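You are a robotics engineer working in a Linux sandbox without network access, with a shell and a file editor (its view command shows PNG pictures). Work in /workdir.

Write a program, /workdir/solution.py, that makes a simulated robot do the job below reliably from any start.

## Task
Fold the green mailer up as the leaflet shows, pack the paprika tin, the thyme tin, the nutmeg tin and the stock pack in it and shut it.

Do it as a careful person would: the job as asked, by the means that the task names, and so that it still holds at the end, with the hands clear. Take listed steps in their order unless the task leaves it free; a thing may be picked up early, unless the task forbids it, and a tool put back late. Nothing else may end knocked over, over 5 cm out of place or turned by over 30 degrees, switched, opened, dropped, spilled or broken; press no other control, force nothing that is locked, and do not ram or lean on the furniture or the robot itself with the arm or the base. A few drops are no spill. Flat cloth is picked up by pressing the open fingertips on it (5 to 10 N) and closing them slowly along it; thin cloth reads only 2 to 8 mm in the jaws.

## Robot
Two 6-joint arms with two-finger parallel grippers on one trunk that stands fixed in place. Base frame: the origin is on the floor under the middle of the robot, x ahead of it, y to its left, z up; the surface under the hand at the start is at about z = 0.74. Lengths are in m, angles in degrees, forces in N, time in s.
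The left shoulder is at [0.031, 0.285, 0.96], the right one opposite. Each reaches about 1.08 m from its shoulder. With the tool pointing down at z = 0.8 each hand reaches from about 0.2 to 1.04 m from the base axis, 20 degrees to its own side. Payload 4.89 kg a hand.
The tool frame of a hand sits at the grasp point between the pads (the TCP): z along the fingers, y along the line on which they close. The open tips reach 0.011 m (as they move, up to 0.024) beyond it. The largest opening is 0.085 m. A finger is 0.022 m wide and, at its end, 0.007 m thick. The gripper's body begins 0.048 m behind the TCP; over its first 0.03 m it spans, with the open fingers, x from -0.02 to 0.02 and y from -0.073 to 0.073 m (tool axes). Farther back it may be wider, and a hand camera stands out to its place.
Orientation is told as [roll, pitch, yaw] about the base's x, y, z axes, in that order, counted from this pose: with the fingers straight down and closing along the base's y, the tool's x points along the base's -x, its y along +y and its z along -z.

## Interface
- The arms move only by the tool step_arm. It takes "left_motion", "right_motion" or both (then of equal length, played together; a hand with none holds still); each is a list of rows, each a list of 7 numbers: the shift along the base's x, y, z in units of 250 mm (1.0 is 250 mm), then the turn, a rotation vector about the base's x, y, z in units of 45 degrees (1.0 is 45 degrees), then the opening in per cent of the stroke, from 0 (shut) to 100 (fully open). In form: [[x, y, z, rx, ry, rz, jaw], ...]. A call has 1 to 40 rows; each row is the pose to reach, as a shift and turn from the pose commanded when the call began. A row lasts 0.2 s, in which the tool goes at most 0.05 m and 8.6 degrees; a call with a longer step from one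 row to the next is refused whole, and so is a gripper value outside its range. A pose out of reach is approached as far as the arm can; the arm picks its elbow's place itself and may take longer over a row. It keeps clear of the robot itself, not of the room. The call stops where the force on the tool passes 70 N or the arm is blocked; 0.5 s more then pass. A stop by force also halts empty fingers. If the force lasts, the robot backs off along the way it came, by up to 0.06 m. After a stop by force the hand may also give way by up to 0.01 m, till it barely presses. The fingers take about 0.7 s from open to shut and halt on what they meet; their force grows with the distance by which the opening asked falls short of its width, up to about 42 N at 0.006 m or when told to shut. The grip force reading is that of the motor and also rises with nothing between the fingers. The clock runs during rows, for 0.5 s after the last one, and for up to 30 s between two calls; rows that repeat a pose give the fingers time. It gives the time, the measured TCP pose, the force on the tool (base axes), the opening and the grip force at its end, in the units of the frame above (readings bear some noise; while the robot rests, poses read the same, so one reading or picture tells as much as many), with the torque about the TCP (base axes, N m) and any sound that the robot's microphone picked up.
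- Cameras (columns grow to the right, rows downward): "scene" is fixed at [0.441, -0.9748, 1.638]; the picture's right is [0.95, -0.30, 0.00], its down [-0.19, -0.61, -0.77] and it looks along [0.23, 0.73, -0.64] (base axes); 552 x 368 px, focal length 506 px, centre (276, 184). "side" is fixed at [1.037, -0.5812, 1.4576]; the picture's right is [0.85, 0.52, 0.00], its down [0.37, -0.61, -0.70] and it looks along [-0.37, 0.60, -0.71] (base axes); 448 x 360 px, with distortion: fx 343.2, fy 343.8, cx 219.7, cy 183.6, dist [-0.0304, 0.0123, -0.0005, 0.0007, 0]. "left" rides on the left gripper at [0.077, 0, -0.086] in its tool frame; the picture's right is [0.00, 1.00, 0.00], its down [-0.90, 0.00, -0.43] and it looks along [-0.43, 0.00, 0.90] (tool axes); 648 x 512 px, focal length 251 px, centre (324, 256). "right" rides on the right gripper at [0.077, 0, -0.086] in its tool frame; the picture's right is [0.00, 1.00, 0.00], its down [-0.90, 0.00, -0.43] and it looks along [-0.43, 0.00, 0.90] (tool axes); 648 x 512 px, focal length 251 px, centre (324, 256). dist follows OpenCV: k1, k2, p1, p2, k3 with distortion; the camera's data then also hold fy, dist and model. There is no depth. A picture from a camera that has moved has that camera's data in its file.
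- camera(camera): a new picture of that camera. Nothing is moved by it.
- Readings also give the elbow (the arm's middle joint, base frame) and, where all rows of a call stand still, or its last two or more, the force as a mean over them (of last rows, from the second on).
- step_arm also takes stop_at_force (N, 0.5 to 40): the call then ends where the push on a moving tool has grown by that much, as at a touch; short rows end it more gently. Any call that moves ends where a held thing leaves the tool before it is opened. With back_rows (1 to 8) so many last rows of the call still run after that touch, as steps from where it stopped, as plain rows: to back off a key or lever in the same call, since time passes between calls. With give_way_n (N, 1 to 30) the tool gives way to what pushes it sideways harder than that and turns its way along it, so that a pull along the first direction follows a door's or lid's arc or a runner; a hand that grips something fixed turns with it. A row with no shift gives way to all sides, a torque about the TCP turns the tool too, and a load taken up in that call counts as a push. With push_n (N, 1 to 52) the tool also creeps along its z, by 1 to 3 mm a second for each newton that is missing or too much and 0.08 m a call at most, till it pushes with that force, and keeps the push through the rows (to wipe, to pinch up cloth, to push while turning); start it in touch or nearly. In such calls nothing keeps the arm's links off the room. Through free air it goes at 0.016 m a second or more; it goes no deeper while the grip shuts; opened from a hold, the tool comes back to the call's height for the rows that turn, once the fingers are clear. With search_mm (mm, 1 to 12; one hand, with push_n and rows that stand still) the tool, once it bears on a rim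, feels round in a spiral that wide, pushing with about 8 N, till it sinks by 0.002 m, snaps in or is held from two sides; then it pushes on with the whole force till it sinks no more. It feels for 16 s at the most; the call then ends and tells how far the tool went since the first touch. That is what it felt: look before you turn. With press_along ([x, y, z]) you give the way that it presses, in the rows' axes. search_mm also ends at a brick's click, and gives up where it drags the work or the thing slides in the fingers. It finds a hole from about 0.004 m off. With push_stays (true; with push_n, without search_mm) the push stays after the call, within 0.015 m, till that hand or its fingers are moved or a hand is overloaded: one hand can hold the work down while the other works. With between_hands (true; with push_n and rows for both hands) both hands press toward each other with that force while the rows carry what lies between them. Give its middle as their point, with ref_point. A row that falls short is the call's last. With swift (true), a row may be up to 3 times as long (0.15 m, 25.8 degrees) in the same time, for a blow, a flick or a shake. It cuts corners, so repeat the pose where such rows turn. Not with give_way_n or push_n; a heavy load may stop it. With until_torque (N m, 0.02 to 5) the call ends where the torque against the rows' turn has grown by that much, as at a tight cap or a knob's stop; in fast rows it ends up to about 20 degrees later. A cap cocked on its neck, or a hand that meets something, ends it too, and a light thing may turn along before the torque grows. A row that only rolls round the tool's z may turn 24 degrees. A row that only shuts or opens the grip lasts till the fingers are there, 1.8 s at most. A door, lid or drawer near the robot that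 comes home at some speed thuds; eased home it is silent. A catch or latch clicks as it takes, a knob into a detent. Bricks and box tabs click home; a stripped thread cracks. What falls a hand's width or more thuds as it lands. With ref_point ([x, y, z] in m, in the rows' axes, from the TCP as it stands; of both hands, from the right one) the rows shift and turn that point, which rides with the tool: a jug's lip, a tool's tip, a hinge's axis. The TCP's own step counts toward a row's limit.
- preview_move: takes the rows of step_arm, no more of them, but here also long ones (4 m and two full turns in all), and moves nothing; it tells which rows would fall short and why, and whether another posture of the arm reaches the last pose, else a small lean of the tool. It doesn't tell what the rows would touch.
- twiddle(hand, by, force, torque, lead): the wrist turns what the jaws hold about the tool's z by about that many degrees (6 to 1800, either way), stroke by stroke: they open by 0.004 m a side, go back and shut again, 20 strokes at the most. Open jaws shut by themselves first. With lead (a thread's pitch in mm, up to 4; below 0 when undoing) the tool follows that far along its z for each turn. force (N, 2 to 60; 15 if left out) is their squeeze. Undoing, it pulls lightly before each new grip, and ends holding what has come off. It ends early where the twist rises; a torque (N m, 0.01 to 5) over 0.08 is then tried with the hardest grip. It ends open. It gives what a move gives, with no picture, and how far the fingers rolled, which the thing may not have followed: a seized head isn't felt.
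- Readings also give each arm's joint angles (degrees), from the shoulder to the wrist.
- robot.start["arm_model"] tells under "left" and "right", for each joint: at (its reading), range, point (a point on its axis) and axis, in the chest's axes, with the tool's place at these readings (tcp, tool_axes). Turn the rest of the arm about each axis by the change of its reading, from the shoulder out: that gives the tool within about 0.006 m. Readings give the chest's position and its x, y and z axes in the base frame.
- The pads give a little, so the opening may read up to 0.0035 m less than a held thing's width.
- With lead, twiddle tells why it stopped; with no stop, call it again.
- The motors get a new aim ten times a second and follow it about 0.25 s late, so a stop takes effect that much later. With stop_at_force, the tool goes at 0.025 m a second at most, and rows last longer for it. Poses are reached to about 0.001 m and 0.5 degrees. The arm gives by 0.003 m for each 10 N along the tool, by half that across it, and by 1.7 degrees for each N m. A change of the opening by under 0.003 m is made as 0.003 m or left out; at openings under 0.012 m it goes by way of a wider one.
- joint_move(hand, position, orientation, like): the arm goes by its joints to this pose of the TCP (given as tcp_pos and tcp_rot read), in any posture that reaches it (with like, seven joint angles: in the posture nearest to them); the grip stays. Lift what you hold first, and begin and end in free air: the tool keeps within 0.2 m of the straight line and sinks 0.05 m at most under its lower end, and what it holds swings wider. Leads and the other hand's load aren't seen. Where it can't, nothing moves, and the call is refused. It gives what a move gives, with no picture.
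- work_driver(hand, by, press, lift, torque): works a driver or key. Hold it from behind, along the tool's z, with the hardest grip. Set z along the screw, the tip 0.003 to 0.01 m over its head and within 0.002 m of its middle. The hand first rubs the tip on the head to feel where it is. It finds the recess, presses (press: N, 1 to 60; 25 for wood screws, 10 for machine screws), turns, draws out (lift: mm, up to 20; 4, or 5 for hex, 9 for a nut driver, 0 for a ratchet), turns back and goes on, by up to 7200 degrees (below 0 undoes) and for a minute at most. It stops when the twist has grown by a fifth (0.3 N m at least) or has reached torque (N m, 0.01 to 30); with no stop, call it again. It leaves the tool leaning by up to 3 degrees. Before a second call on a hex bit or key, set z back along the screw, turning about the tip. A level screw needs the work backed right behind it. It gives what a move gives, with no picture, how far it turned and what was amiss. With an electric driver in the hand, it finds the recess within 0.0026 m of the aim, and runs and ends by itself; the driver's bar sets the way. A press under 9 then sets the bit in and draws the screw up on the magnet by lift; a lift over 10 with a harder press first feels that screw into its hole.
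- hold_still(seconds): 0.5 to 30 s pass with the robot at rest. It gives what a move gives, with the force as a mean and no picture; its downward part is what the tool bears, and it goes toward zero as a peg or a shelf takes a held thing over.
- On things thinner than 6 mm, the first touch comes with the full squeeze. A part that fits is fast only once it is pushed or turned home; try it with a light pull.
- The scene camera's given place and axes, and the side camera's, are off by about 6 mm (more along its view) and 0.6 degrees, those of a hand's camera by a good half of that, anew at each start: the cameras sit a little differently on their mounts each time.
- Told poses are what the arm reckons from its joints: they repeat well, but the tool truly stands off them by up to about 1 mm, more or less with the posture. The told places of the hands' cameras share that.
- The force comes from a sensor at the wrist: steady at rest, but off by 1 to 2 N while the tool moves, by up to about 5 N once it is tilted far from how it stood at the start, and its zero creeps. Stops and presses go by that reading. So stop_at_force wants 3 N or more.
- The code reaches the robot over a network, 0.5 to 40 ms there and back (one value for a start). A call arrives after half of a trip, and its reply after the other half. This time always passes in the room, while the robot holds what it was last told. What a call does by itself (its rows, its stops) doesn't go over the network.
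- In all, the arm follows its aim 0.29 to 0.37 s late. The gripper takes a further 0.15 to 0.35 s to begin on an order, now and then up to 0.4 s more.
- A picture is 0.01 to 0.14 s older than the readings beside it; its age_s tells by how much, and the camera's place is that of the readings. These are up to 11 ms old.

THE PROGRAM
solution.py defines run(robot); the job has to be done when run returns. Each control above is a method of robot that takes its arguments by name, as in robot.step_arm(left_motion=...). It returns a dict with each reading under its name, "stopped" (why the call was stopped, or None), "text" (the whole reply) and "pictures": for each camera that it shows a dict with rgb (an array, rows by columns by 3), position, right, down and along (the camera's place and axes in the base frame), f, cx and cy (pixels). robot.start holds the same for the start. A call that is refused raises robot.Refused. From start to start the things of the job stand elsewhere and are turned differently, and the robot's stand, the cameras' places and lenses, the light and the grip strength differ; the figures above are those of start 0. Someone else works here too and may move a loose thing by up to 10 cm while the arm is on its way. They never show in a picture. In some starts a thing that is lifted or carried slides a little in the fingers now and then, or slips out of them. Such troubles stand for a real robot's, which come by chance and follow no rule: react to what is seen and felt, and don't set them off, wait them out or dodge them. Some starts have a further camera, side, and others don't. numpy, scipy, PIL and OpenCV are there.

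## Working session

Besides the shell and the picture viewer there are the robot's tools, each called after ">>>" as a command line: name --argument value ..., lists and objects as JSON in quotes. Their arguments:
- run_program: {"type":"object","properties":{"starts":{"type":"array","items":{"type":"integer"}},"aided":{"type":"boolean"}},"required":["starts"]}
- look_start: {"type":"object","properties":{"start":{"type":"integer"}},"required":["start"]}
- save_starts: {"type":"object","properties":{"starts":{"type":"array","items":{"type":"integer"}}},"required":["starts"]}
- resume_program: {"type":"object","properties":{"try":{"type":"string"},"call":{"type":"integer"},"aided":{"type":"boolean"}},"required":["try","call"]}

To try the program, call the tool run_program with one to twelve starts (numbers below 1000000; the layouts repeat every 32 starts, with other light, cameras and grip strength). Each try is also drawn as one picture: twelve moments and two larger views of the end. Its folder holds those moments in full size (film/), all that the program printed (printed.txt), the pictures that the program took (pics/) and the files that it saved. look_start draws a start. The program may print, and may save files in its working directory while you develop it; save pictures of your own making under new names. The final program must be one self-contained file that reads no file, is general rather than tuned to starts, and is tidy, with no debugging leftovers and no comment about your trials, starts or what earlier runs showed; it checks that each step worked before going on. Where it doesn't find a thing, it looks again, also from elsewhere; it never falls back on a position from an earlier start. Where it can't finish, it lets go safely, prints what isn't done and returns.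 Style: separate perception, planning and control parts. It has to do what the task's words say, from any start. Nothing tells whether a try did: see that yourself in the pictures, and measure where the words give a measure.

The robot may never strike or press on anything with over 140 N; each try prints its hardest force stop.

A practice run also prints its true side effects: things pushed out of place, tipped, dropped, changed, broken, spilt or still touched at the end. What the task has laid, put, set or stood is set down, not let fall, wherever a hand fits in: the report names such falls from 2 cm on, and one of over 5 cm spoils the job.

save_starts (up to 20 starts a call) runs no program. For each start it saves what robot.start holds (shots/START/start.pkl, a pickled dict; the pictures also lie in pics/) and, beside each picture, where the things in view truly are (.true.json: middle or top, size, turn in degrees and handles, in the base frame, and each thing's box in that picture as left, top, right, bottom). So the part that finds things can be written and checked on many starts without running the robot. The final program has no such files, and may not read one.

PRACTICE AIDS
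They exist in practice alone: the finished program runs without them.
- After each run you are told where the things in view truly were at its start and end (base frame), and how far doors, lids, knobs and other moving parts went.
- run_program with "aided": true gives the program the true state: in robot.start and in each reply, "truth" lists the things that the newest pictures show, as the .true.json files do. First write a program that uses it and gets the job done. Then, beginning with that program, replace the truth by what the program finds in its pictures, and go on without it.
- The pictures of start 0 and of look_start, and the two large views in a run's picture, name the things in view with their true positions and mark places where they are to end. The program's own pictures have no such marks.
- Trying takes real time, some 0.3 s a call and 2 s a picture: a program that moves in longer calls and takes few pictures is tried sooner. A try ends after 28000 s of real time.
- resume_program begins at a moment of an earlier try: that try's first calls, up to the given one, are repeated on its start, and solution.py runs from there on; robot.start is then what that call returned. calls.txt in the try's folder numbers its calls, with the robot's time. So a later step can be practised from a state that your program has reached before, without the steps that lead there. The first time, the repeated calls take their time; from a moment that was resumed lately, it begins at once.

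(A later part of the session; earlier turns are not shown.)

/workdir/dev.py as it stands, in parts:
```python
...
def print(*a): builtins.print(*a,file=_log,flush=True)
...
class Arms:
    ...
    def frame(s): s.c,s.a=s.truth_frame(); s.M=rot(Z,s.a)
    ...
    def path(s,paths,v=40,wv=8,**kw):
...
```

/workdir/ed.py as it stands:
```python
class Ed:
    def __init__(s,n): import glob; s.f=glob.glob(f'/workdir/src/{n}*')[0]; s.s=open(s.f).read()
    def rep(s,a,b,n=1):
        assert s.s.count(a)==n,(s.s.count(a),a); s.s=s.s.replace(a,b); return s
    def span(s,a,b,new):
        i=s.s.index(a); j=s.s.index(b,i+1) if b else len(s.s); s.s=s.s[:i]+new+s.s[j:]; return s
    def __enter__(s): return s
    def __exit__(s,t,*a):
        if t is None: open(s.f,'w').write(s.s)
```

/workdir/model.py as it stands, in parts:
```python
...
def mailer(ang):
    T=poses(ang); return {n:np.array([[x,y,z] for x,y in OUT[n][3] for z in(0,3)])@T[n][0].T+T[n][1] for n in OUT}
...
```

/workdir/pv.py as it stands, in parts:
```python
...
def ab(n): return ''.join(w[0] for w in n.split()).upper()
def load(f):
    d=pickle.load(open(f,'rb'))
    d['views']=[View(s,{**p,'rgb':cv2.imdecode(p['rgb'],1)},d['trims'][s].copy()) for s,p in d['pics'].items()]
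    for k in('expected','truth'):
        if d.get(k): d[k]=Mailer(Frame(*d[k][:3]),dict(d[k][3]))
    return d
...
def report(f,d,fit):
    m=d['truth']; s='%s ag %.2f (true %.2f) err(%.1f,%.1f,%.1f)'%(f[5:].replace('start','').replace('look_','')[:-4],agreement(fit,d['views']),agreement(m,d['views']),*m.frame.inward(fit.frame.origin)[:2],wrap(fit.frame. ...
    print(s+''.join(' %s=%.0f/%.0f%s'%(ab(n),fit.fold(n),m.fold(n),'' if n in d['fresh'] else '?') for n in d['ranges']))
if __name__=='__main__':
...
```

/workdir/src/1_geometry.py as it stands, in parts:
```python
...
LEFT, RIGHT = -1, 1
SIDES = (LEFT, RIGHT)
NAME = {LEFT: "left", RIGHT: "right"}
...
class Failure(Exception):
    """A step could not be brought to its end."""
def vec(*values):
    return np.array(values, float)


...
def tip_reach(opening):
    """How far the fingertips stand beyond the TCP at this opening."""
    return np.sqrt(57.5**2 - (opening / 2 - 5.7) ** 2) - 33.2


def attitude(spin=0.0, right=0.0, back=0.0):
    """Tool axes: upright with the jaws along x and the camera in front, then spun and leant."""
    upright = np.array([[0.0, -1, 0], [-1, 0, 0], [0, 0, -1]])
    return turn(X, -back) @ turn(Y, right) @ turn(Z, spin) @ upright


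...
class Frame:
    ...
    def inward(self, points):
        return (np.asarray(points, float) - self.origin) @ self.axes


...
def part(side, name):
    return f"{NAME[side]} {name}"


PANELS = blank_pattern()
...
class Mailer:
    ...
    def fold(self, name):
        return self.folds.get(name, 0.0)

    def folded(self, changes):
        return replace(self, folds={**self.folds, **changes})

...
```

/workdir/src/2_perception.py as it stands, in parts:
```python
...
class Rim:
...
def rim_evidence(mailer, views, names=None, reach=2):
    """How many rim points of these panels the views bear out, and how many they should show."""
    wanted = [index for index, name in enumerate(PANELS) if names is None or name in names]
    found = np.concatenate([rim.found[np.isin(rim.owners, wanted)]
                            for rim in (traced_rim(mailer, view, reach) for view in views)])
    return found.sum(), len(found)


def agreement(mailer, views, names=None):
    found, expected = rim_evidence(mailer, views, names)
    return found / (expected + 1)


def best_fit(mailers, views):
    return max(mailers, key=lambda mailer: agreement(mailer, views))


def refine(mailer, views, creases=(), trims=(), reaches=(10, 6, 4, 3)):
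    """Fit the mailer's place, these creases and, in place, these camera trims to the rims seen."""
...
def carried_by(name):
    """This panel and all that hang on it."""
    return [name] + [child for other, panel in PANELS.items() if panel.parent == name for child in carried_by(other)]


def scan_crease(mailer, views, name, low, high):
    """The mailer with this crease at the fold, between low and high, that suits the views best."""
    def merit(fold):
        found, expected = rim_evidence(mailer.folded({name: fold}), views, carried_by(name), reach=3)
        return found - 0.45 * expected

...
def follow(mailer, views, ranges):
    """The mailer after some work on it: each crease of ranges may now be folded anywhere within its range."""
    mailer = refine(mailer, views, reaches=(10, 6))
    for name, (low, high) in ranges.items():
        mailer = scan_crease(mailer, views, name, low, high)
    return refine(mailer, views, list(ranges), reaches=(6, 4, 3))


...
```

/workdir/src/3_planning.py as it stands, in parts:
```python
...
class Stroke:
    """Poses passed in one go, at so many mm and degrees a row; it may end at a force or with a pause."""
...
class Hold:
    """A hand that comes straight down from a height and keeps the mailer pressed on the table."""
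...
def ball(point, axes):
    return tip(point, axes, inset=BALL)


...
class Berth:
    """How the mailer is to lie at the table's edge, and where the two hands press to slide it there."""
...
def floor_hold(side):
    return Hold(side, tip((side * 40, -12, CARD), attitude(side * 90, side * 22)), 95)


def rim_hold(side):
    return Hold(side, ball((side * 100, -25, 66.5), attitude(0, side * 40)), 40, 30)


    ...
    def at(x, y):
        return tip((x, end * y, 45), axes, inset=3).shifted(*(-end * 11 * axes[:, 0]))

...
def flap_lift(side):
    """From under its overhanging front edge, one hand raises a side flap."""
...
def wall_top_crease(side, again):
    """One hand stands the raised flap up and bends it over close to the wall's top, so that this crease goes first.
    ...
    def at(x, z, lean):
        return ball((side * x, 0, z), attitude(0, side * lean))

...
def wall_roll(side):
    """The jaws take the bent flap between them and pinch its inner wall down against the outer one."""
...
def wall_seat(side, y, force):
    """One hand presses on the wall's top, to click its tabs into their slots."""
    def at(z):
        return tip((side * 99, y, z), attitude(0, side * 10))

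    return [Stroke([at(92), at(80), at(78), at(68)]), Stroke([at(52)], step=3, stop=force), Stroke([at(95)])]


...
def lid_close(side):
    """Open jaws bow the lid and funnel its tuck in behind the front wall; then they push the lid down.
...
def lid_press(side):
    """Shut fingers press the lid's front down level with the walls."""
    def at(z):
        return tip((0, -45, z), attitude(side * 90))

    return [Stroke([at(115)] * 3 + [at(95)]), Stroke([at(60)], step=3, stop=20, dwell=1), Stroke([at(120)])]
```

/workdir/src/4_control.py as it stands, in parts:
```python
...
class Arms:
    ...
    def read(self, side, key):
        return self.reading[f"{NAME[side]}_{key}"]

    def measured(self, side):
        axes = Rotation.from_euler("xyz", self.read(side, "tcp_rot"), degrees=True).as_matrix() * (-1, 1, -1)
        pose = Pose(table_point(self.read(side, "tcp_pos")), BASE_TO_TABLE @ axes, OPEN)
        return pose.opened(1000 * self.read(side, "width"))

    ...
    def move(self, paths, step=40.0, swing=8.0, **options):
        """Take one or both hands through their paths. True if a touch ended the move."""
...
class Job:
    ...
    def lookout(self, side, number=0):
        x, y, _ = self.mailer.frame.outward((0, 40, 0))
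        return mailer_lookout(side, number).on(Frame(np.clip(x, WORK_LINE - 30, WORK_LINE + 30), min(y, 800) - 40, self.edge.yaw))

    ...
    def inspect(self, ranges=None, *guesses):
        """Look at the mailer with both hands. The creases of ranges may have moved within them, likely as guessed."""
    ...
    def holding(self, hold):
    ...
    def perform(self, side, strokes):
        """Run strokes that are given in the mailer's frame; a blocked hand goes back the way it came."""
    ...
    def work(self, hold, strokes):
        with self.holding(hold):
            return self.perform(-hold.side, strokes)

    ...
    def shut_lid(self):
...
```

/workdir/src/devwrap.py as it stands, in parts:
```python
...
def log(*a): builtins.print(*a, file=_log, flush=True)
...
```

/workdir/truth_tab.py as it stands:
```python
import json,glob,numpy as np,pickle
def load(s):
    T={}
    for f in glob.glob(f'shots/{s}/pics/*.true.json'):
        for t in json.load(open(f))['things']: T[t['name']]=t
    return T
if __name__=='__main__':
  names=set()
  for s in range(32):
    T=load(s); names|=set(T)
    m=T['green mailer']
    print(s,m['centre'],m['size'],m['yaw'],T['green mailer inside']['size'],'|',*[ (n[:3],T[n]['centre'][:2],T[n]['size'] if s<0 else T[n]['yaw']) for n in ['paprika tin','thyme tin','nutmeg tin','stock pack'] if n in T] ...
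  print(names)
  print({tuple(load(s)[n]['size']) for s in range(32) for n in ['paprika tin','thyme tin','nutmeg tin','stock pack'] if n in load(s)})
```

View /workdir/pics/m.png

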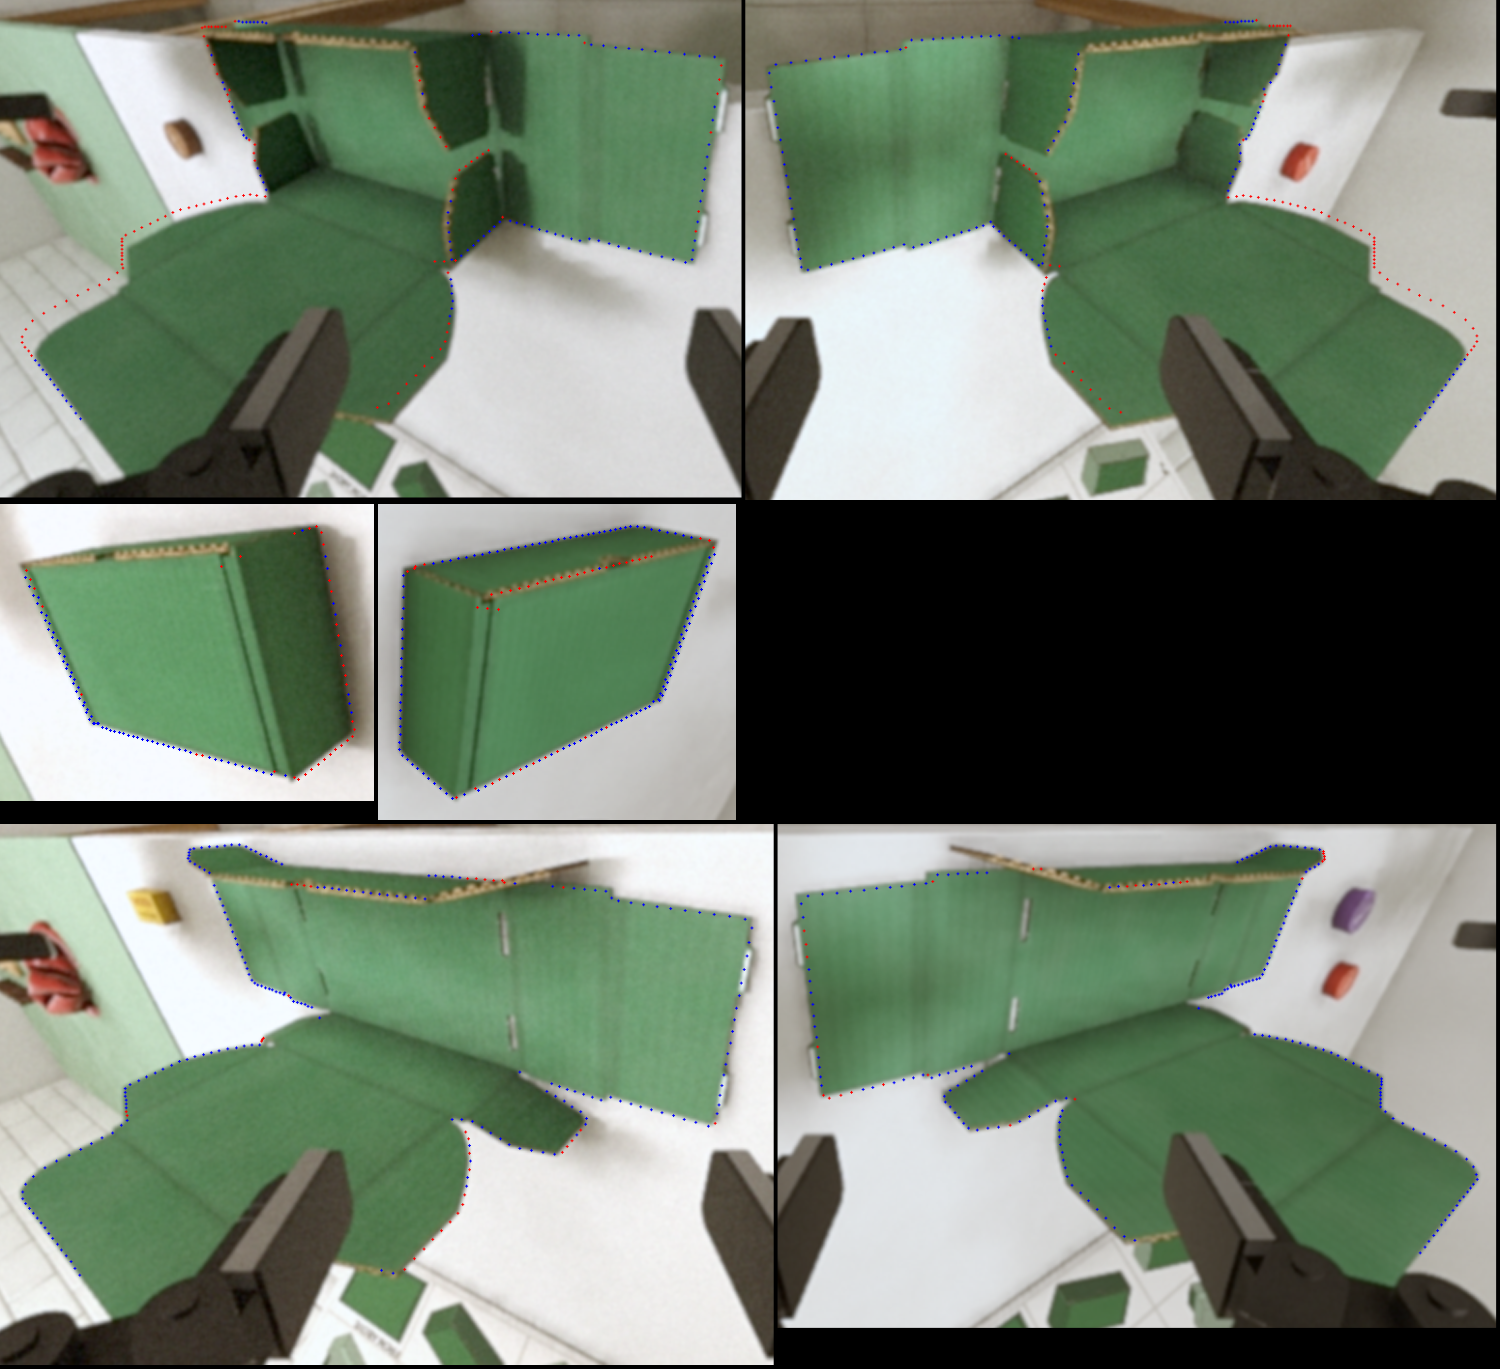

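```bash
cd /workdir && python3 - <<'EOF'
from ed import Ed
with Ed(2) as e:
    e.span('''    mailer = refine(mailer, views, reaches=(10, 6))
    for name''','''

def search(''','''    scanned = mailer = refine(mailer, views, reaches=(10, 6))
    for name, (low, high) in ranges.items():
        scanned = scan_crease(scanned, views, name, low, high)
    fits = [refine(start, views, list(ranges), reaches=(6, 4, 3)) for start in [scanned] + [mailer] * bool(ranges)]
    return best_fit([fit.folded({name: np.clip(fit.fold(name), low - 4, high + 4) for name, (low, high) in ranges.items()})
                     for fit in fits], views)
''')
EOF
cat > pe.py <<'EOF'
# offline inspect: print only doubtful looks
from pv import *
from multiprocessing import Pool
def one(f):
    d=load(f); m=d['truth']
    if m is None: return ''
    rg={**d['ranges'],**eval(os.environ.get('RG','{}'))}
    fit=best_fit([follow(d['expected'].folded(g),d['views'],rg) for g in d['guesses'] or [{}]],d['views']); ag=agreement(fit,d['views'])
    err=m.frame.inward(fit.frame.origin)[:2]
    bad=[n for n in rg if abs(fit.fold(n)-m.fold(n))>5]
    if ag<float(os.environ.get('AG',.68)) or bad or np.abs(err).max()>2:
        return '%s ag %.2f/%.2f err(%.1f,%.1f)'%(f[5:].replace('start','').replace('look_','')[:-4],ag,agreement(m,d['views']),*err)+''.join(' %s=%.0f/%.0f'%(ab(n),fit.fold(n),m.fold(n)) for n in bad)+'\n'
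    return ''
import os
cv2.setNumThreads(1)
print(''.join(Pool(os.cpu_count()).map(one,sorted(f for g in sys.argv[1:] for f in glob.glob('runs/'+g+'.pkl')))))
EOF
nproc; time OMP_NUM_THREADS=1 python3 pe.py '048_*/look_*' | paste - - | cut -c1-150
```

```text
2
048_35/133 ag 0.90/0.92 err(-0.2,-0.0) RFE=84/90	048_35/150 ag 0.91/0.82 err(-0.9,0.4) FW=79/85 LFE=83/89
048_35/378 ag 0.82/0.51 err(-1.3,0.4) RW=100/94	048_35/392 ag 0.74/0.63 err(-2.2,0.4)
048_35/426 ag 0.72/0.52 err(-2.2,1.2) L=100/58	048_40/063 ag 0.10/0.83 err(10.9,-0.4)
048_40/071 ag 0.10/0.85 err(37.8,12.9)	048_40/079 ag 0.11/0.86 err(7.9,-4.7)
048_40/212 ag 0.66/0.62 err(0.4,-1.3)	048_40/383 ag 0.74/0.68 err(0.5,-0.7) T=72/59
048_40/437 ag 0.53/0.73 err(-0.2,-2.4)	048_44/067 ag 0.23/0.84 err(-0.0,-18.1)
048_44/075 ag 0.13/0.89 err(-4.3,-20.3)	048_44/334 ag 0.88/0.87 err(1.4,0.4) ROW=54/90
048_47/102 ag 0.11/0.80 err(-30.6,7.8)	048_47/110 ag 0.10/0.84 err(-38.6,14.4)
048_47/118 ag 0.15/0.84 err(-1.7,-1.5)	048_47/164 ag 0.88/0.65 err(-0.9,0.3) BW=88/94
048_47/239 ag 0.58/0.53 err(-1.5,0.3)	048_47/247 ag 0.57/0.58 err(-0.9,0.3)
048_47/427 ag 0.76/0.47 err(-2.0,1.3) T=76/60	048_47/481 ag 0.59/0.69 err(-2.3,-0.2)
048_50/101 ag 0.92/0.68 err(0.3,0.7) BW=88/94	048_50/176 ag 0.65/0.60 err(0.3,0.2)
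048_50/184 ag 0.64/0.61 err(0.4,-0.2)	048_50/413 ag 0.60/0.83 err(0.1,-0.1)
048_60/136 ag 0.94/0.70 err(0.5,0.0) BW=88/93	
real	1m1.267s
user	1m54.746s
sys	0m2.316s
```

```bash
cd /workdir && python3 - <<'EOF'
from pv import *
ims=[]
for f in ('048_start50/look_413','048_start40/look_437'):
    d=load('runs/'+f+'.pkl'); fit=follow(d['expected'],d['views'],d['ranges'])
    for m in (fit,d['truth']):
        print(' '.join('%s=%.0f:%d/%d'%(ab(n),m.fold(n),*rim_evidence(m,d['views'],[n])) for n in PANELS))
EOF
```

```text
F=0:51/74 FW=90:32/57 BW=88:4/4 L=89:30/104 T=90:0/2 LFE=90:7/15 LBE=90:1/8 LOW=92:34/39 LWT=85:12/12 LIW=95:0/0 LW=90:7/8 RFE=90:0/0 RBE=90:0/0 ROW=89:29/33 RWT=85:15/15 RIW=95:0/2 RW=90:6/8
F=0:0/0 FW=89:43/67 BW=91:1/1 L=89:63/68 T=90:0/0 LFE=90:0/0 LBE=90:0/0 LOW=90:53/58 LWT=94:20/21 LIW=86:0/0 LW=94:0/0 RFE=90:0/0 RBE=90:0/0 ROW=90:39/53 RWT=92:21/21 RIW=88:0/0 RW=89:0/0
F=0:15/23 FW=90:24/65 BW=88:4/4 L=88:38/92 T=90:0/4 LFE=90:0/0 LBE=90:0/0 LOW=92:19/36 LWT=85:11/11 LIW=95:0/0 LW=90:4/5 RFE=90:0/9 RBE=90:0/0 ROW=90:30/33 RWT=85:12/12 RIW=95:0/0 RW=90:0/0
F=0:0/0 FW=89:40/66 BW=91:1/1 L=90:53/68 T=90:0/0 LFE=90:0/0 LBE=90:0/0 LOW=90:28/56 LWT=91:21/21 LIW=88:0/0 LW=94:0/0 RFE=90:0/0 RBE=90:0/0 ROW=90:45/53 RWT=94:21/22 RIW=86:0/0 RW=94:0/0
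```

```bash
cd /workdir && python3 - <<'EOF'
from ed import Ed
with Ed(3) as e:
    e.rep('''def rim_hold(side):
    return Hold(side, ball((side * 100, -25, 66.5), attitude(0, side * 40)), 40, 30)
''','''def rim_hold(side, y=-25):
    return Hold(side, ball((side * 100.5, y, 66.5), attitude(0, side * 40)), 40, 30)


SHUTTING_HOLD = rim_hold(RIGHT, -39)  # Near the front, where the wing comes down last.''')
    e.rep("    return entry, home + lid_press(side)","    return entry, home")
    e.rep("SIDE_FLAPS_OVER_EDGE = Berth(34, vec(0, 15, 0), 170, 4.0)","SIDE_FLAPS_OVER_EDGE = Berth(34, vec(0, 2, 0), 170, 4.0)")
with Ed(4) as e:
    e.span('''        outcomes = [(90, 85, 95)''','''    def carry_box''','''        outcomes = [(90, 88, 92), (52, 58, 40), (52, 38, 70), (52, 15, 80), (50, 53, 3), (40, 0, 0), (0, 0, 0)]
        guesses = [{**ears, **dict(zip(creases, folds))} for folds in outcomes]
        self.arms.clicks = 0
        for _ in range(4):
            with self.holding(floor_hold(-side)):
                strokes = flap_lift(side) if self.mailer.fold(outer) < 20 else []
                strokes += wall_top_crease(side, again=self.mailer.fold(inner) > 25)
                if self.perform(side, strokes + wall_roll(side)):
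                    for y, force in ((0, 18), (28, 22), (-22, 22)):
                        if self.arms.clicks < 2:
                            self.perform(side, wall_seat(side, y, force))
            self.inspect({outer: (0, 92), "back wall": (76, 94), "front wall": (76, 94)},
                         *(guesses[:1] if self.arms.clicks >= 2 else guesses))
            if self.arms.clicks and self.mailer.fold(outer) > 70:
                self.mailer = self.mailer.folded(guesses[0])
                return
        raise Failure(f"the {NAME[side]} wall's tabs do not click into their slots")

''')
    e.span('''    def shut_lid''','''    def let_go''','''    def shut_lid(self):
        shut = {"back wall": 91, "front wall": 89, "lid": 89, "tuck": 90, "left wing": 93, "right wing": 93}
        for _ in range(7):
            if self.mailer.fold("lid") < 68:
                entry, home = lid_close(LEFT)
                if self.work(SHUTTING_HOLD, entry):
                    self.arms.move({RIGHT: [self.lookout(RIGHT)]})
                    self.perform(LEFT, home)
            else:
                self.perform(LEFT, lid_press(LEFT))
            self.inspect({"lid": (0, 92)}, shut, {**shut, "lid": 78}, {**shut, "lid": 45, "tuck": 58})
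            if self.mailer.fold("lid") > 87:
                return
        raise Failure("the lid does not stay shut")

''')
EOF
python3 - <<'EOF'
import sys; sys.path.insert(0,'/workdir')
from pv import *
shut = {"back wall": 91, "front wall": 89, "lid": 89, "tuck": 90, "left wing": 93, "right wing": 93}
nom={part(s,n):v for s in SIDES for n,v in (('outer wall',90),('wall top',88),('inner wall',92),('front ear',90),('back ear',90))}
for run in sorted(glob.glob('runs/04[4578]*')):
    if '=== 9' not in open(run+'/log.txt').read(): continue
    d=load(sorted(glob.glob(run+'/look_*'))[-1]); b=d['expected'].folded(nom)
    fit=best_fit([follow(b.folded(g),d['views'],{'lid':(0,92)}) for g in (shut,{**shut,'lid':78},{**shut,'lid':45,'tuck':58})],d['views'])
    print(run,'%.2f'%agreement(fit,d['views']),'L=%.1f/%.1f T=%.0f'%(fit.fold('lid'),d['truth'].fold('lid'),fit.fold('tuck')),'err %.1f %.1f'%tuple(d['truth'].frame.inward(fit.frame.origin)[:2]))
EOF
```

```text
runs/044_start1 0.92 L=96.0/89.1 T=90 err 1.0 0.5
runs/044_start4 0.81 L=96.0/88.8 T=90 err 1.1 0.4
runs/045_start32 0.84 L=85.0/88.7 T=90 err 0.1 0.3
runs/045_start44 0.84 L=80.8/83.3 T=90 err 0.4 0.9
runs/045_start48 0.76 L=84.9/89.4 T=90 err -0.8 -0.4
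runs/045_start52 0.89 L=88.5/90.0 T=90 err 0.2 1.0
runs/045_start54 0.90 L=81.2/82.5 T=90 err -1.3 0.6
runs/047_start54 0.78 L=85.3/88.6 T=90 err -1.0 -0.2
runs/048_start35 0.84 L=96.0/57.9 T=90 err -1.5 2.5
runs/048_start40 0.67 L=84.9/89.5 T=90 err 0.5 -2.4
runs/048_start43 0.92 L=96.0/88.5 T=90 err -0.6 1.7
runs/048_start47 0.78 L=96.0/88.7 T=90 err -1.6 2.7
runs/048_start50 0.92 L=96.0/89.3 T=90 err 1.4 1.4
runs/048_start51 0.81 L=84.5/88.8 T=90 err -0.6 0.6
runs/048_start60 0.82 L=84.6/89.5 T=90 err 0.1 -0.0
```

```bash
cd /workdir && grep -h "shut_lid" runs/048_start{40,47,50,51,60,43}/log.txt | awk 'NR%1==0' | grep "w0 " | grep -v ",9[0-9])\|,1[0-9][0-9])" | cut -c1-90; python3 - <<'EOF'
from ed import Ed
with Ed(2) as e:
    e.rep('''def best_fit(mailers, views):
    return max(mailers, key=lambda mailer: agreement(mailer, views))
''','''def support(mailer, views, names=None, reach=2):
    """The rim points that are borne out count for a fit, and the others against it."""
    found, expected = rim_evidence(mailer, views, names, reach)
    return found - 0.45 * expected


def best_fit(mailers, views):
    return max(mailers, key=lambda mailer: support(mailer, views))
''')
    e.span('''    def merit(fold):''','''    return mailer.folded({name: float''','''    folds = np.arange(low, high + 1, 2.0 if len(carried_by(name)) > 3 else 4.0)
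    merits = [support(mailer.folded({name: fold}), views, carried_by(name), reach=3) for fold in folds]
    merits = np.convolve(merits, [0.25, 0.5, 0.25], "same")
''')
EOF
cat > pl.py <<'EOF'
from pv import *
shut = {"back wall": 91, "front wall": 89, "lid": 89, "tuck": 90, "left wing": 93, "right wing": 93}
nom={part(s,n):v for s in SIDES for n,v in (('outer wall',90),('wall top',88),('inner wall',92),('front ear',90),('back ear',90))}
for run in sorted(glob.glob('runs/04[4578]*')):
    if '=== 9' not in open(run+'/log.txt').read(): continue
    d=load(sorted(glob.glob(run+'/look_*'))[-1]); b=d['expected'].folded(nom)
    fit=best_fit([follow(b.folded(g),d['views'],{'lid':(0,88),'tuck':(20,92)}) for g in (shut,{**shut,'lid':78},{**shut,'lid':45,'tuck':58})],d['views'])
    print(run,'%.2f'%agreement(fit,d['views']),'L=%.1f/%.1f T=%.0f'%(fit.fold('lid'),d['truth'].fold('lid'),fit.fold('tuck')),'err %.1f %.1f'%tuple(d['truth'].frame.inward(fit.frame.origin)[:2]))
EOF
python3 pl.py;  OMP_NUM_THREADS=1 python3 pe.py '048_*/look_*' | grep -v "ag 0.[12]" | paste - - | cut -c1-150
```

```text
#432 shut_lid t786 l(-1,-45,60)F(-0,-1,2)w0 M(-1,1,0.3) L=90 T=90
#476 shut_lid t873 l(0,-45,61)F(-1,1,4)w0 M(2,-5,-0.1) L=89 T=91
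#408 shut_lid t745 l(-0,-44,60)F(1,1,2)w0 M(-1,-4,-0.0) L=89 T=90
#425 shut_lid t771 l(0,-46,61)F(0,-0,3)w0 M(1,-5,0.7) L=89 T=91
#446 shut_lid t812 l(1,-45,60)F(-0,0,2)w0 M(-0,-2,0.0) L=90 T=90
#460 shut_lid t829 l(1,-44,61)F(0,0,2)w0 M(1,1,0.0) L=88 T=91
runs/044_start1 0.86 L=85.0/89.1 T=87 err 0.9 -0.5
runs/044_start4 0.85 L=92.0/88.8 T=90 err 0.6 0.5
runs/045_start32 0.80 L=85.3/88.7 T=89 err 0.1 0.1
runs/045_start44 0.80 L=80.9/83.3 T=86 err 0.9 1.1
runs/045_start48 0.78 L=85.1/89.4 T=89 err -0.9 -0.3
runs/045_start52 0.86 L=85.3/90.0 T=87 err 0.2 1.0
runs/045_start54 0.86 L=81.3/82.5 T=86 err -1.1 0.6
runs/047_start54 0.79 L=85.3/88.6 T=88 err -1.0 -0.3
runs/048_start35 0.92 L=52.2/57.9 T=29 err -1.2 2.3
runs/048_start40 0.70 L=85.0/89.5 T=89 err 0.7 -2.0
runs/048_start43 0.93 L=92.0/88.5 T=96 err -0.6 1.7
runs/048_start47 0.83 L=92.0/88.7 T=87 err -0.8 2.4
runs/048_start50 0.92 L=92.0/89.3 T=96 err 1.5 1.2
runs/048_start51 0.84 L=84.7/88.8 T=87 err -0.7 0.9
runs/048_start60 0.81 L=84.8/89.5 T=88 err 0.2 0.1
048_35/133 ag 0.90/0.92 err(-0.2,-0.0) RFE=84/90	048_35/150 ag 0.91/0.82 err(-0.9,0.4) FW=79/85 LFE=83/89
048_35/378 ag 0.82/0.51 err(-1.3,0.4) RW=100/94	048_35/392 ag 0.74/0.63 err(-2.2,0.4)
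048_35/426 ag 0.72/0.52 err(-2.2,1.2) L=100/58	048_40/138 ag 0.74/0.86 err(1.3,-0.5) FW=104/86
048_40/212 ag 0.66/0.62 err(0.4,-1.3)	048_40/383 ag 0.74/0.68 err(0.5,-0.7) T=72/59
048_40/437 ag 0.53/0.73 err(-0.2,-2.4)	048_47/164 ag 0.88/0.65 err(-0.9,0.3) BW=88/94
048_47/239 ag 0.58/0.53 err(-1.5,0.3)	048_47/247 ag 0.57/0.58 err(-0.9,0.3)
048_47/427 ag 0.76/0.47 err(-2.0,1.3) T=76/60	048_47/481 ag 0.59/0.69 err(-2.3,-0.2)
048_50/101 ag 0.92/0.68 err(0.3,0.7) BW=88/94	048_50/176 ag 0.65/0.60 err(0.3,0.2)
048_50/184 ag 0.64/0.61 err(0.4,-0.2)	048_50/413 ag 0.60/0.83 err(0.1,-0.1)
048_60/136 ag 0.94/0.70 err(0.5,0.0) BW=88/93	048_60/166 ag 0.84/0.92 err(1.2,-0.2) FW=92/84
	
```

```bash
cd /workdir && for r in 35 40 47 50 51 60 43 44; do n=$(grep -A30 "=== 3" runs/048_start$r/log.txt | grep -m1 "LOOK.*FW" | sed 's/LOOK #\([0-9]*\).*/\1/'); echo -n "048_start$r/look_$n "; done > /tmp/l; AG=1 RG='{"left front ear":(-32,0),"right front ear":(-32,0)}' OMP_NUM_THREADS=1 python3 pe.py $(cat /tmp/l)
python3 - <<'EOF'
from ed import Ed
with Ed(4) as e:
    e.rep('''            self.inspect({"front wall": (0, 100)}, {"front wall": 88, "left front ear": -22, "right front ear": -22})
''','''            ears = [part(side, "front ear") for side in SIDES]
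            self.inspect({"front wall": (0, 96), **dict.fromkeys(ears, (-32, 0))}, {"front wall": 88, **dict.fromkeys(ears, -20)})
''')
    e.span('''    def shut_lid''','''    def let_go''','''    def shut_lid(self):
        shut = {"back wall": 91, "front wall": 89, "lid": 89, "tuck": 90, "left wing": 93, "right wing": 93}
        for _ in range(7):
            level = False
            if self.mailer.fold("lid") < 68:
                entry, home = lid_close(LEFT)
                if self.work(SHUTTING_HOLD, entry):
                    self.arms.move({RIGHT: [self.lookout(RIGHT)]})
                    self.perform(LEFT, home)
            else:
                level = self.press_lid()
            self.inspect({"lid": (0, 88), "tuck": (20, 92)}, shut, {**shut, "lid": 78}, {**shut, "lid": 45, "tuck": 58})
            if level and self.mailer.fold("lid") > 80:
                return
        raise Failure("the lid does not stay shut")

    def press_lid(self):
        """True if the lid goes down level with the walls."""
        down, up = lid_press(LEFT)
        level = self.perform(LEFT, down) and self.arms.measured(LEFT).point[2] - tip_reach(0) < 64.5
        self.perform(LEFT, up)
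        return level

''')
    e.rep("if agreement(fit, views) > 0.55:","if agreement(fit, views) > 0.5:")
with Ed(3) as e:
    e.rep('''    """Shut fingers press the lid's front down level with the walls."""''','''    """Shut fingers press the lid's front down level with the walls. Gives the way down and the way up."""''')
    e.rep("stop=20, dwell=1), Stroke([at(120)])]","stop=20, dwell=1)], [Stroke([at(120)])]")
    e.rep("[Stroke([at(115)] * 3 + [at(95)])","[Stroke([at(125)] * 4 + [at(95)])")
EOF
./build dev; head -c 1500 mock.py
```

```text
048_35/116 ag 0.86/0.88 err(-0.8,0.2)
048_40/138 ag 0.87/0.86 err(1.2,-0.7)
048_43/143 ag 0.88/0.89 err(-0.0,1.2)
048_44/142 ag 0.85/0.89 err(0.9,0.2)
048_47/177 ag 0.75/0.73 err(-1.4,0.6)
048_50/114 ag 0.84/0.87 err(0.4,0.4)
048_51/129 ag 0.84/0.75 err(-0.7,1.8)
048_60/149 ag 0.87/0.94 err(0.3,0.8)

"""Kinematic dry run of the program: reach, self collision, hand against hand, hand against table."""
import sys,pickle,time,inspect as I
exec(''.join(open(f'src/{n}.py').read() for n in ('1_geometry','2_perception','3_planning','4_control')))
import model as M
from truth_tab import load
np.set_printoptions(precision=0,suppress=True,linewidth=170)
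EDGES=[507,607,558,461,458,602,509,508,553,509,559,461,460,555,509,554,502,560,462,460,603,559,458,556,511,555,507,508,608,557,556,558]
B=BASE_TO_TABLE
class Robot:
    class Refused(Exception): pass
    def __init__(s,n):
        s.start=pickle.load(open(f'shots/{n}/start.pkl','rb')); s.log=[]; s.t=0; s.calls=0
        s.p={h:np.array(s.start[h+'_tcp_pos'])*1000 for h in ('left','right')}; s.w={h:85 for h in s.p}
        s.R={h:Rotation.from_euler('xyz',s.start[h+'_tcp_rot'],degrees=True).as_matrix()*(-1,1,-1) for h in s.p}
        s.q={h:np.array(s.start[h+'_joint angles']) for h in s.p}
    def reply(s):
        s.calls+=1; r={'stopped':None,'text':'','heard':'click, click' if s.where().count('roll_side_wall') and s.w['left']+s.w['right']==0 else ''}
        for h in s.p:
            r[h+'_tcp_pos']=s.p[h]/1000; r[h+'_tcp_rot']=Rotation.from_matrix(s.R[h]*(-1,1,-1)).as_euler('xyz',degrees=True); r[h+'_width']=s.w[h]/1000; r[h+'_gripper_force']=15
        return r
    def where(s): return '/'.join([f.function for f in I.stack(0)[::-1] if f.function in vars(Job) or f.function.startswith('fold_')])
    def poses(s,h,rows): return [(
```

```bash
cd /workdir && grep -h "see #" runs/048_*/log.txt | awk '{split($6,a,","); r=sqrt(a[1]^2+a[2]^2); if ($4=="None"||r>20) print}' | head -20 | paste - - | cut -c1-140; sed -n '/=== 7/,/=== 8/p' runs/048_start43/log.txt | cut -c1-110 | head -24
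```

```text
  see #43 nutme None true 374,658	  see #168 nutme None true 374,658
  see #41 stock None true 375,624	  see #190 stock None true 375,624
  see #69 stock None true 375,629	  see #195 stock None true 375,629
  see #53 stock None true 375,616	  see #194 stock None true 375,616
  see #72 nutme None true 376,668	  see #225 nutme None true 376,668
  see #41 nutme None true 376,692	  see #162 nutme None true 376,692
  see #51 stock 384,709,-85? err 9,18,-85	  see #76 nutme None true 389,659
  see #201 nutme None true 389,659	
=== 7 pack the things #301 t545 wall 858
  see #304 papri -347,541,0 err -2,1,0
#305 grip t549 l(-368,-77,33)F(0,-0,-1)w72 M(0,-1,-0.1) BW=89
#306 grip t551 l(-368,-69,13)F(0,-0,-1)w72 M(0,-1,-0.1)
#307 grip t553 l(-368,-67,7)F(0,-0,-1)w44 M(0,-1,-0.1)
#308 grip t555 l(-368,-69,13)F(0,-0,-1)w72 M(0,-1,-0.1)
#309 grip t557 l(-368,-67,6)F(0,-0,-1)w42 M(0,-1,-0.1)
#310 grip t558 l(-368,-69,13)F(0,-0,-1)w72 M(0,-1,-0.1)
#311 grip t561 l(-368,-67,6)F(0,-0,-1)w40 M(0,-1,-0.1)
#312 grip t562 l(-368,-69,13)F(0,-0,-1)w72 M(0,-1,-0.1)
#313 grip t564 l(-370,-98,92)F(0,-0,-2)w72 M(0,-1,-0.1)
  see #316 papri -403,589,0? err 3,-11,0
  see #319 papri -407,600,0 err -1,0,0
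#320 grip t569 l(-424,-12,32)F(0,-0,-1)w72 M(0,-1,-0.1)
#321 grip t570 l(-424,-4,12)F(1,0,-1)w72 M(0,-1,-0.1)
#322 grip t576 l(-423,-2,7)F(1,0,-1)w48 M(0,-1,-0.1)
#323 grip t578 l(-424,-4,12)F(0,0,-1)w72 M(0,-1,-0.1)
#324 grip t581 l(-423,-2,7)F(0,0,-1)w48 M(0,-1,-0.1)
#325 deliver t586 l(-28,24,24)F(0,-0,-1)w48 M(0,-1,-0.4)
#326 deliver t588 l(-28,24,10)F(0,0,-1)w48 M(0,-1,-0.4)
#327 deliver t589 l(-28,24,11)F(0,-0,-1)w54 M(0,-1,-0.4)
#328 deliver t590 l(-28,24,76)F(0,0,-2)w54 M(0,-1,-0.4)
#329 pack t592 l(16,24,32)F(0,0,-1)w0 M(0,-1,-0.1)
#330 pack t594 l(16,24,11)F(-0,0,-1)w0 M(0,-1,-0.1)
```

>>> run_program --starts '[35,44,66,70,71,73,74,77,78,81,84,87]' --aided true

```text
start 35: the program ran to its end; ended at 759 s after 425 calls; force stops 0; side effects: none; picture: runs/049_start35/film.png
truly, at the start (base frame, m): green mailer middle [0.623, -0.003, 0.741], turned -78.0 degrees; paprika tin middle [0.607, 0.338, 0.75], turned 129.0 degrees; green mailer inside top [0.627, -0.002, 0.743], turned -78.0 degrees; thyme tin middle [0.691, 0.388, 0.75], turned 69.0 degrees; nutmeg tin middle [0.655, -0.339, 0.75], turned -47.0 degrees; stock pack middle [0.785, -0.2, 0.749], turned -22.0 degrees; green mailer right inner wall middle [0.666, -0.195, 0.741], turned to 0.0 degrees (shut 90.0, open 0.0); green mailer right wall top middle [0.659, -0.164, 0.741], turned to 0.0 degrees (shut 90.0, open 0.0); green mailer right outer wall middle [0.652, -0.132, 0.741], turned to -0.0 degrees (shut 90.0, open 0.0); green mailer right back ear middle [0.735, -0.107, 0.741], turned to 0.0 degrees (shut 90.0, open 0.0); green mailer right front ear middle [0.566, -0.145, 0.741], turned to -0.0 degrees (shut 90.0, open 0.0); green mailer right lid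 wing middle [0.819, -0.076, 0.741], turned to 0.0 degrees (shut 90.0, open 0.0); green mailer left inner wall middle [0.581, 0.189, 0.741], turned to 0.0 degrees (shut 90.0, open 0.0); green mailer left lid wing middle [0.77, 0.145, 0.741], turned to 0.0 degrees (shut 90.0, open 0.0); green mailer left back ear middle [0.681, 0.139, 0.741], turned to 0.0 degrees (shut 90.0, open 0.0); green mailer left wall top middle [0.588, 0.158, 0.741], turned to 0.0 degrees (shut 90.0, open 0.0)
truly, at the end (base frame, m): green mailer middle [0.64, -0.013, 0.741], turned -85.0 degrees; paprika tin middle [0.659, 0.047, 0.753], turned 136.0 degrees; green mailer inside top [0.644, -0.013, 0.743], turned -85.0 degrees; thyme tin middle [0.622, 0.0, 0.753], turned 73.0 degrees; nutmeg tin middle [0.629, -0.07, 0.753], turned -39.0 degrees; stock pack middle [0.674, -0.03, 0.752], turned -85.0 degrees; green mailer right wall top middle [0.649, -0.113, 0.799], turned to 93.6 degrees (shut 90.0, open 0.0); green mailer left wall top middle [0.631, 0.087, 0.799], turned to 91.1 degrees (shut 90.0, open 0.0); green mailer right front ear middle [0.616, -0.116, 0.769], turned to 89.5 degrees (shut 90.0, open 0.0); green mailer right outer wall middle [0.65, -0.116, 0.771], turned to 89.5 degrees (shut 90.0, open 0.0); green mailer right lid wing middle [0.648, -0.103, 0.778], turned to 93.0 degrees (shut 90.0, open 0.0); green mailer right inner wall middle [0.649, -0.109, 0.771], turned to 85.7 degrees (shut 90.0, open 0.0); green mailer left outer wall middle [0.631, 0.09, 0.771], turned to 89.5 degrees (shut 90.0, open 0.0); green mailer left lid wing middle [0.631, 0.077, 0.778], turned to 93.6 degrees (shut 90.0, open 0.0); green mailer left inner wall middle [0.631, 0.083, 0.771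], turned to 88.2 degrees (shut 90.0, open 0.0); green mailer left front ear middle [0.598, 0.084, 0.769], turned to 89.5 degrees (shut 90.0, open 0.0)
truly, parts that move: green mailer right inner wall turns from 90 (shut) to 0 (open) degrees: 0 at the start, 0 to 108.7 on the way, 85.7 at the end; green mailer right wall top turns from 90 (shut) to 0 (open) degrees: 0 at the start, 0 to 99.1 on the way, 93.6 at the end; green mailer right outer wall turns from 90 (shut) to 0 (open) degrees: -0 at the start, -0 to 90.4 on the way, 89.5 at the end; green mailer right back ear turns from 90 (shut) to 0 (open) degrees: 0 at the start, -47 to 153.4 on the way, 89.5 at the end; green mailer right front ear turns from 90 (shut) to 0 (open) degrees: -0 at the start, -53.5 to 152.4 on the way, 89.5 at the end; green mailer right lid wing turns from 90 (shut) to 0 (open) degrees: 0 at the start, 0 to 158.4 on the way, 93 at the end; green mailer left inner wall turns from 90 (shut) to 0 (open) degrees: 0 at the start, -0.1 to 110.1 on the way, 88.2 at the end; green mailer left lid wing turns from 90 (shut) to 0 (open) degrees: 0 at the start, 0 to 159.2 on the way, 93.6 at the end
all done

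start 44: the program ran to its end; ended at 839 s after 470 calls; force stops 0; side effects: none; picture: runs/049_start44/film.png
truly, at the start (base frame, m): green mailer middle [0.672, 0.103, 0.741], turned 4.0 degrees; paprika tin middle [0.698, 0.46, 0.75], turned 98.0 degrees; green mailer inside top [0.672, 0.107, 0.743], turned 4.0 degrees; thyme tin middle [0.555, 0.469, 0.75], turned -172.0 degrees; nutmeg tin middle [0.697, -0.096, 0.75], turned 103.0 degrees; stock pack middle [0.618, -0.099, 0.749], turned -64.0 degrees; green mailer front wall middle [0.678, 0.015, 0.741], turned to 0.0 degrees (shut 90.0, open 0.0); green mailer left front ear middle [0.552, 0.008, 0.741], turned to -0.0 degrees (shut 90.0, open 0.0); green mailer tuck flap middle [0.656, 0.359, 0.741], turned to -0.0 degrees (shut 90.0, open 0.0); green mailer lid middle [0.661, 0.277, 0.741], turned to -0.0 degrees (shut 90.0, open 0.0); green mailer right front ear middle [0.804, 0.024, 0.741], turned to -0.0 degrees (shut 90.0, open 0.0); green mailer left lid wing middle [0.548, 0.271, 0.741], turned to 0.0 degrees (shut 90.0, open 0.0); green mailer right lid wing middle [0.774, 0.285, 0.741], turned to 0.0 degrees (shut 90.0, open 0.0); green mailer left outer wall middle [0.54, 0.094, 0.741], turned to -0.0 degrees (shut 90.0, open 0.0); green mailer left wall top middle [0.508, 0.092, 0.741], turned to -0.0 degrees (shut 90.0, open 0.0); green mailer left inner wall middle [0.476, 0.09, 0.741], turned to -0.0 degrees (shut 90.0, open 0.0)
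truly, at the end (base frame, m): green mailer middle [0.64, -0.013, 0.741], turned -85.0 degrees; paprika tin middle [0.658, 0.046, 0.753], turned 102.0 degrees; green mailer inside top [0.644, -0.012, 0.743], turned -85.0 degrees; thyme tin middle [0.621, -0.001, 0.753], turned -123.0 degrees; nutmeg tin middle [0.629, -0.071, 0.753], turned 105.0 degrees; stock pack middle [0.676, -0.032, 0.752], turned -85.0 degrees; green mailer right wall top middle [0.649, -0.112, 0.8], turned to 88.3 degrees (shut 90.0, open 0.0); green mailer left wall top middle [0.63, 0.087, 0.799], turned to 94.1 degrees (shut 90.0, open 0.0); green mailer right front ear middle [0.616, -0.115, 0.769], turned to 89.5 degrees (shut 90.0, open 0.0); green mailer right outer wall middle [0.65, -0.116, 0.771], turned to 89.5 degrees (shut 90.0, open 0.0); green mailer left outer wall middle [0.63, 0.09, 0.771], turned to 89.5 degrees (shut 90.0, open 0.0); green mailer right lid wing middle [0.648, -0.103, 0.778], turned to 93.9 degrees (shut 90.0, open 0.0); green mailer right inner wall middle [0.649, -0.109, 0.771], turned to 91.0 degrees (shut 90.0, open 0.0); green mailer left lid wing middle [0.63, 0.078, 0.778], turned to 93.5 degrees (shut 90.0, open 0.0); green mailer left inner wall middle [0.63, 0.083, 0.771], turned to 85.2 degrees (shut 90.0, open 0.0); green mailer left front ear middle [0.597, 0.084, 0.769], turned to 89.5 degrees (shut 90.0, open 0.0)
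truly, parts that move: green mailer front wall turns from 90 (shut) to 0 (open) degrees: 0 at the start, -3.7 to 152 on the way, 89.4 at the end; green mailer left front ear turns from 90 (shut) to 0 (open) degrees: -0 at the start, -48.7 to 154.1 on the way, 89.5 at the end; green mailer tuck flap turns from 90 (shut) to 0 (open) degrees: -0 at the start, -0 to 108.9 on the way, 90.3 at the end; green mailer lid turns from 90 (shut) to 0 (open) degrees: -0 at the start, -1.4 to 89.3 on the way, 89.3 at the end; green mailer right front ear turns from 90 (shut) to 0 (open) degrees: -0 at the start, -48.7 to 152.9 on the way, 89.5 at the end; green mailer left lid wing turns from 90 (shut) to 0 (open) degrees: 0 at the start, 0 to 159.2 on the way, 93.5 at the end; green mailer right lid wing turns from 90 (shut) to 0 (open) degrees: 0 at the start, 0 to 160 on the way, 93.9 at the end; green mailer left outer wall turns from 90 (shut) to 0 (open) degrees: -0 at the start, -0.1 to 90.4 on the way, 89.5 at the end
all done

start 66: the program ran to its end; ended at 770 s after 415 calls; force stops 0; side effects: none; picture: runs/049_start66/film.png
truly, at the start (base frame, m): green mailer middle [0.682, -0.027, 0.741], turned -97.0 degrees; paprika tin middle [0.677, 0.262, 0.75], turned 154.0 degrees; green mailer inside top [0.686, -0.027, 0.743], turned -97.0 degrees; thyme tin middle [0.657, 0.419, 0.75], turned 49.0 degrees; nutmeg tin middle [0.783, -0.282, 0.75], turned 177.0 degrees; stock pack middle [0.667, -0.312, 0.749], turned -114.0 degrees; green mailer left inner wall middle [0.705, 0.169, 0.741], turned to 0.0 degrees (shut 90.0, open 0.0); green mailer left wall top middle [0.701, 0.137, 0.741], turned to 0.0 degrees (shut 90.0, open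 0.0); green mailer left front ear middle [0.611, 0.108, 0.741], turned to -0.0 degrees (shut 90.0, open 0.0); green mailer left outer wall middle [0.697, 0.105, 0.741], turned to -0.0 degrees (shut 90.0, open 0.0); green mailer right front ear middle [0.582, -0.142, 0.741], turned to -0.0 degrees (shut 90.0, open 0.0); green mailer left back ear middle [0.783, 0.088, 0.741], turned to 0.0 degrees (shut 90.0, open 0.0); green mailer right wall top middle [0.663, -0.191, 0.741], turned to 0.0 degrees (shut 90.0, open 0.0); green mailer right outer wall middle [0.667, -0.158, 0.741], turned to -0.0 degrees (shut 90.0, open 0.0); green mailer right inner wall middle [0.66, -0.222, 0.741], turned to 0.0 degrees (shut 90.0, open 0.0); green mailer front wall middle [0.595, -0.017, 0.741], turned to 0.0 degrees (shut 90.0, open 0.0)
truly, at the end (base frame, m): green mailer middle [0.649, -0.013, 0.741], turned -85.0 degrees; paprika tin middle [0.668, 0.044, 0.753], turned 156.0 degrees; green mailer inside top [0.653, -0.013, 0.743], turned -85.0 degrees; thyme tin middle [0.631, -0.002, 0.753], turned 54.0 degrees; nutmeg tin middle [0.636, -0.071, 0.753], turned 176.0 degrees; stock pack middle [0.684, -0.032, 0.752], turned -85.0 degrees; green mailer right wall top middle [0.657, -0.113, 0.799], turned to 93.7 degrees (shut 90.0, open 0.0); green mailer left wall top middle [0.64, 0.087, 0.799], turned to 94.5 degrees (shut 90.0, open 0.0); green mailer right front ear middle [0.624, -0.116, 0.769], turned to 89.5 degrees (shut 90.0, open 0.0); green mailer right outer wall middle [0.657, -0.116, 0.771], turned to 89.5 degrees (shut 90.0, open 0.0); green mailer left outer wall middle [0.64, 0.09, 0.771], turned to 89.6 degrees (shut 90.0, open 0.0); green mailer right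 lid wing middle [0.655, -0.104, 0.778], turned to 93.2 degrees (shut 90.0, open 0.0); green mailer right inner wall middle [0.657, -0.109, 0.771], turned to 85.6 degrees (shut 90.0, open 0.0); green mailer left lid wing middle [0.64, 0.077, 0.778], turned to 93.7 degrees (shut 90.0, open 0.0); green mailer left inner wall middle [0.641, 0.083, 0.77], turned to 84.8 degrees (shut 90.0, open 0.0); green mailer left front ear middle [0.607, 0.084, 0.769], turned to 89.5 degrees (shut 90.0, open 0.0)
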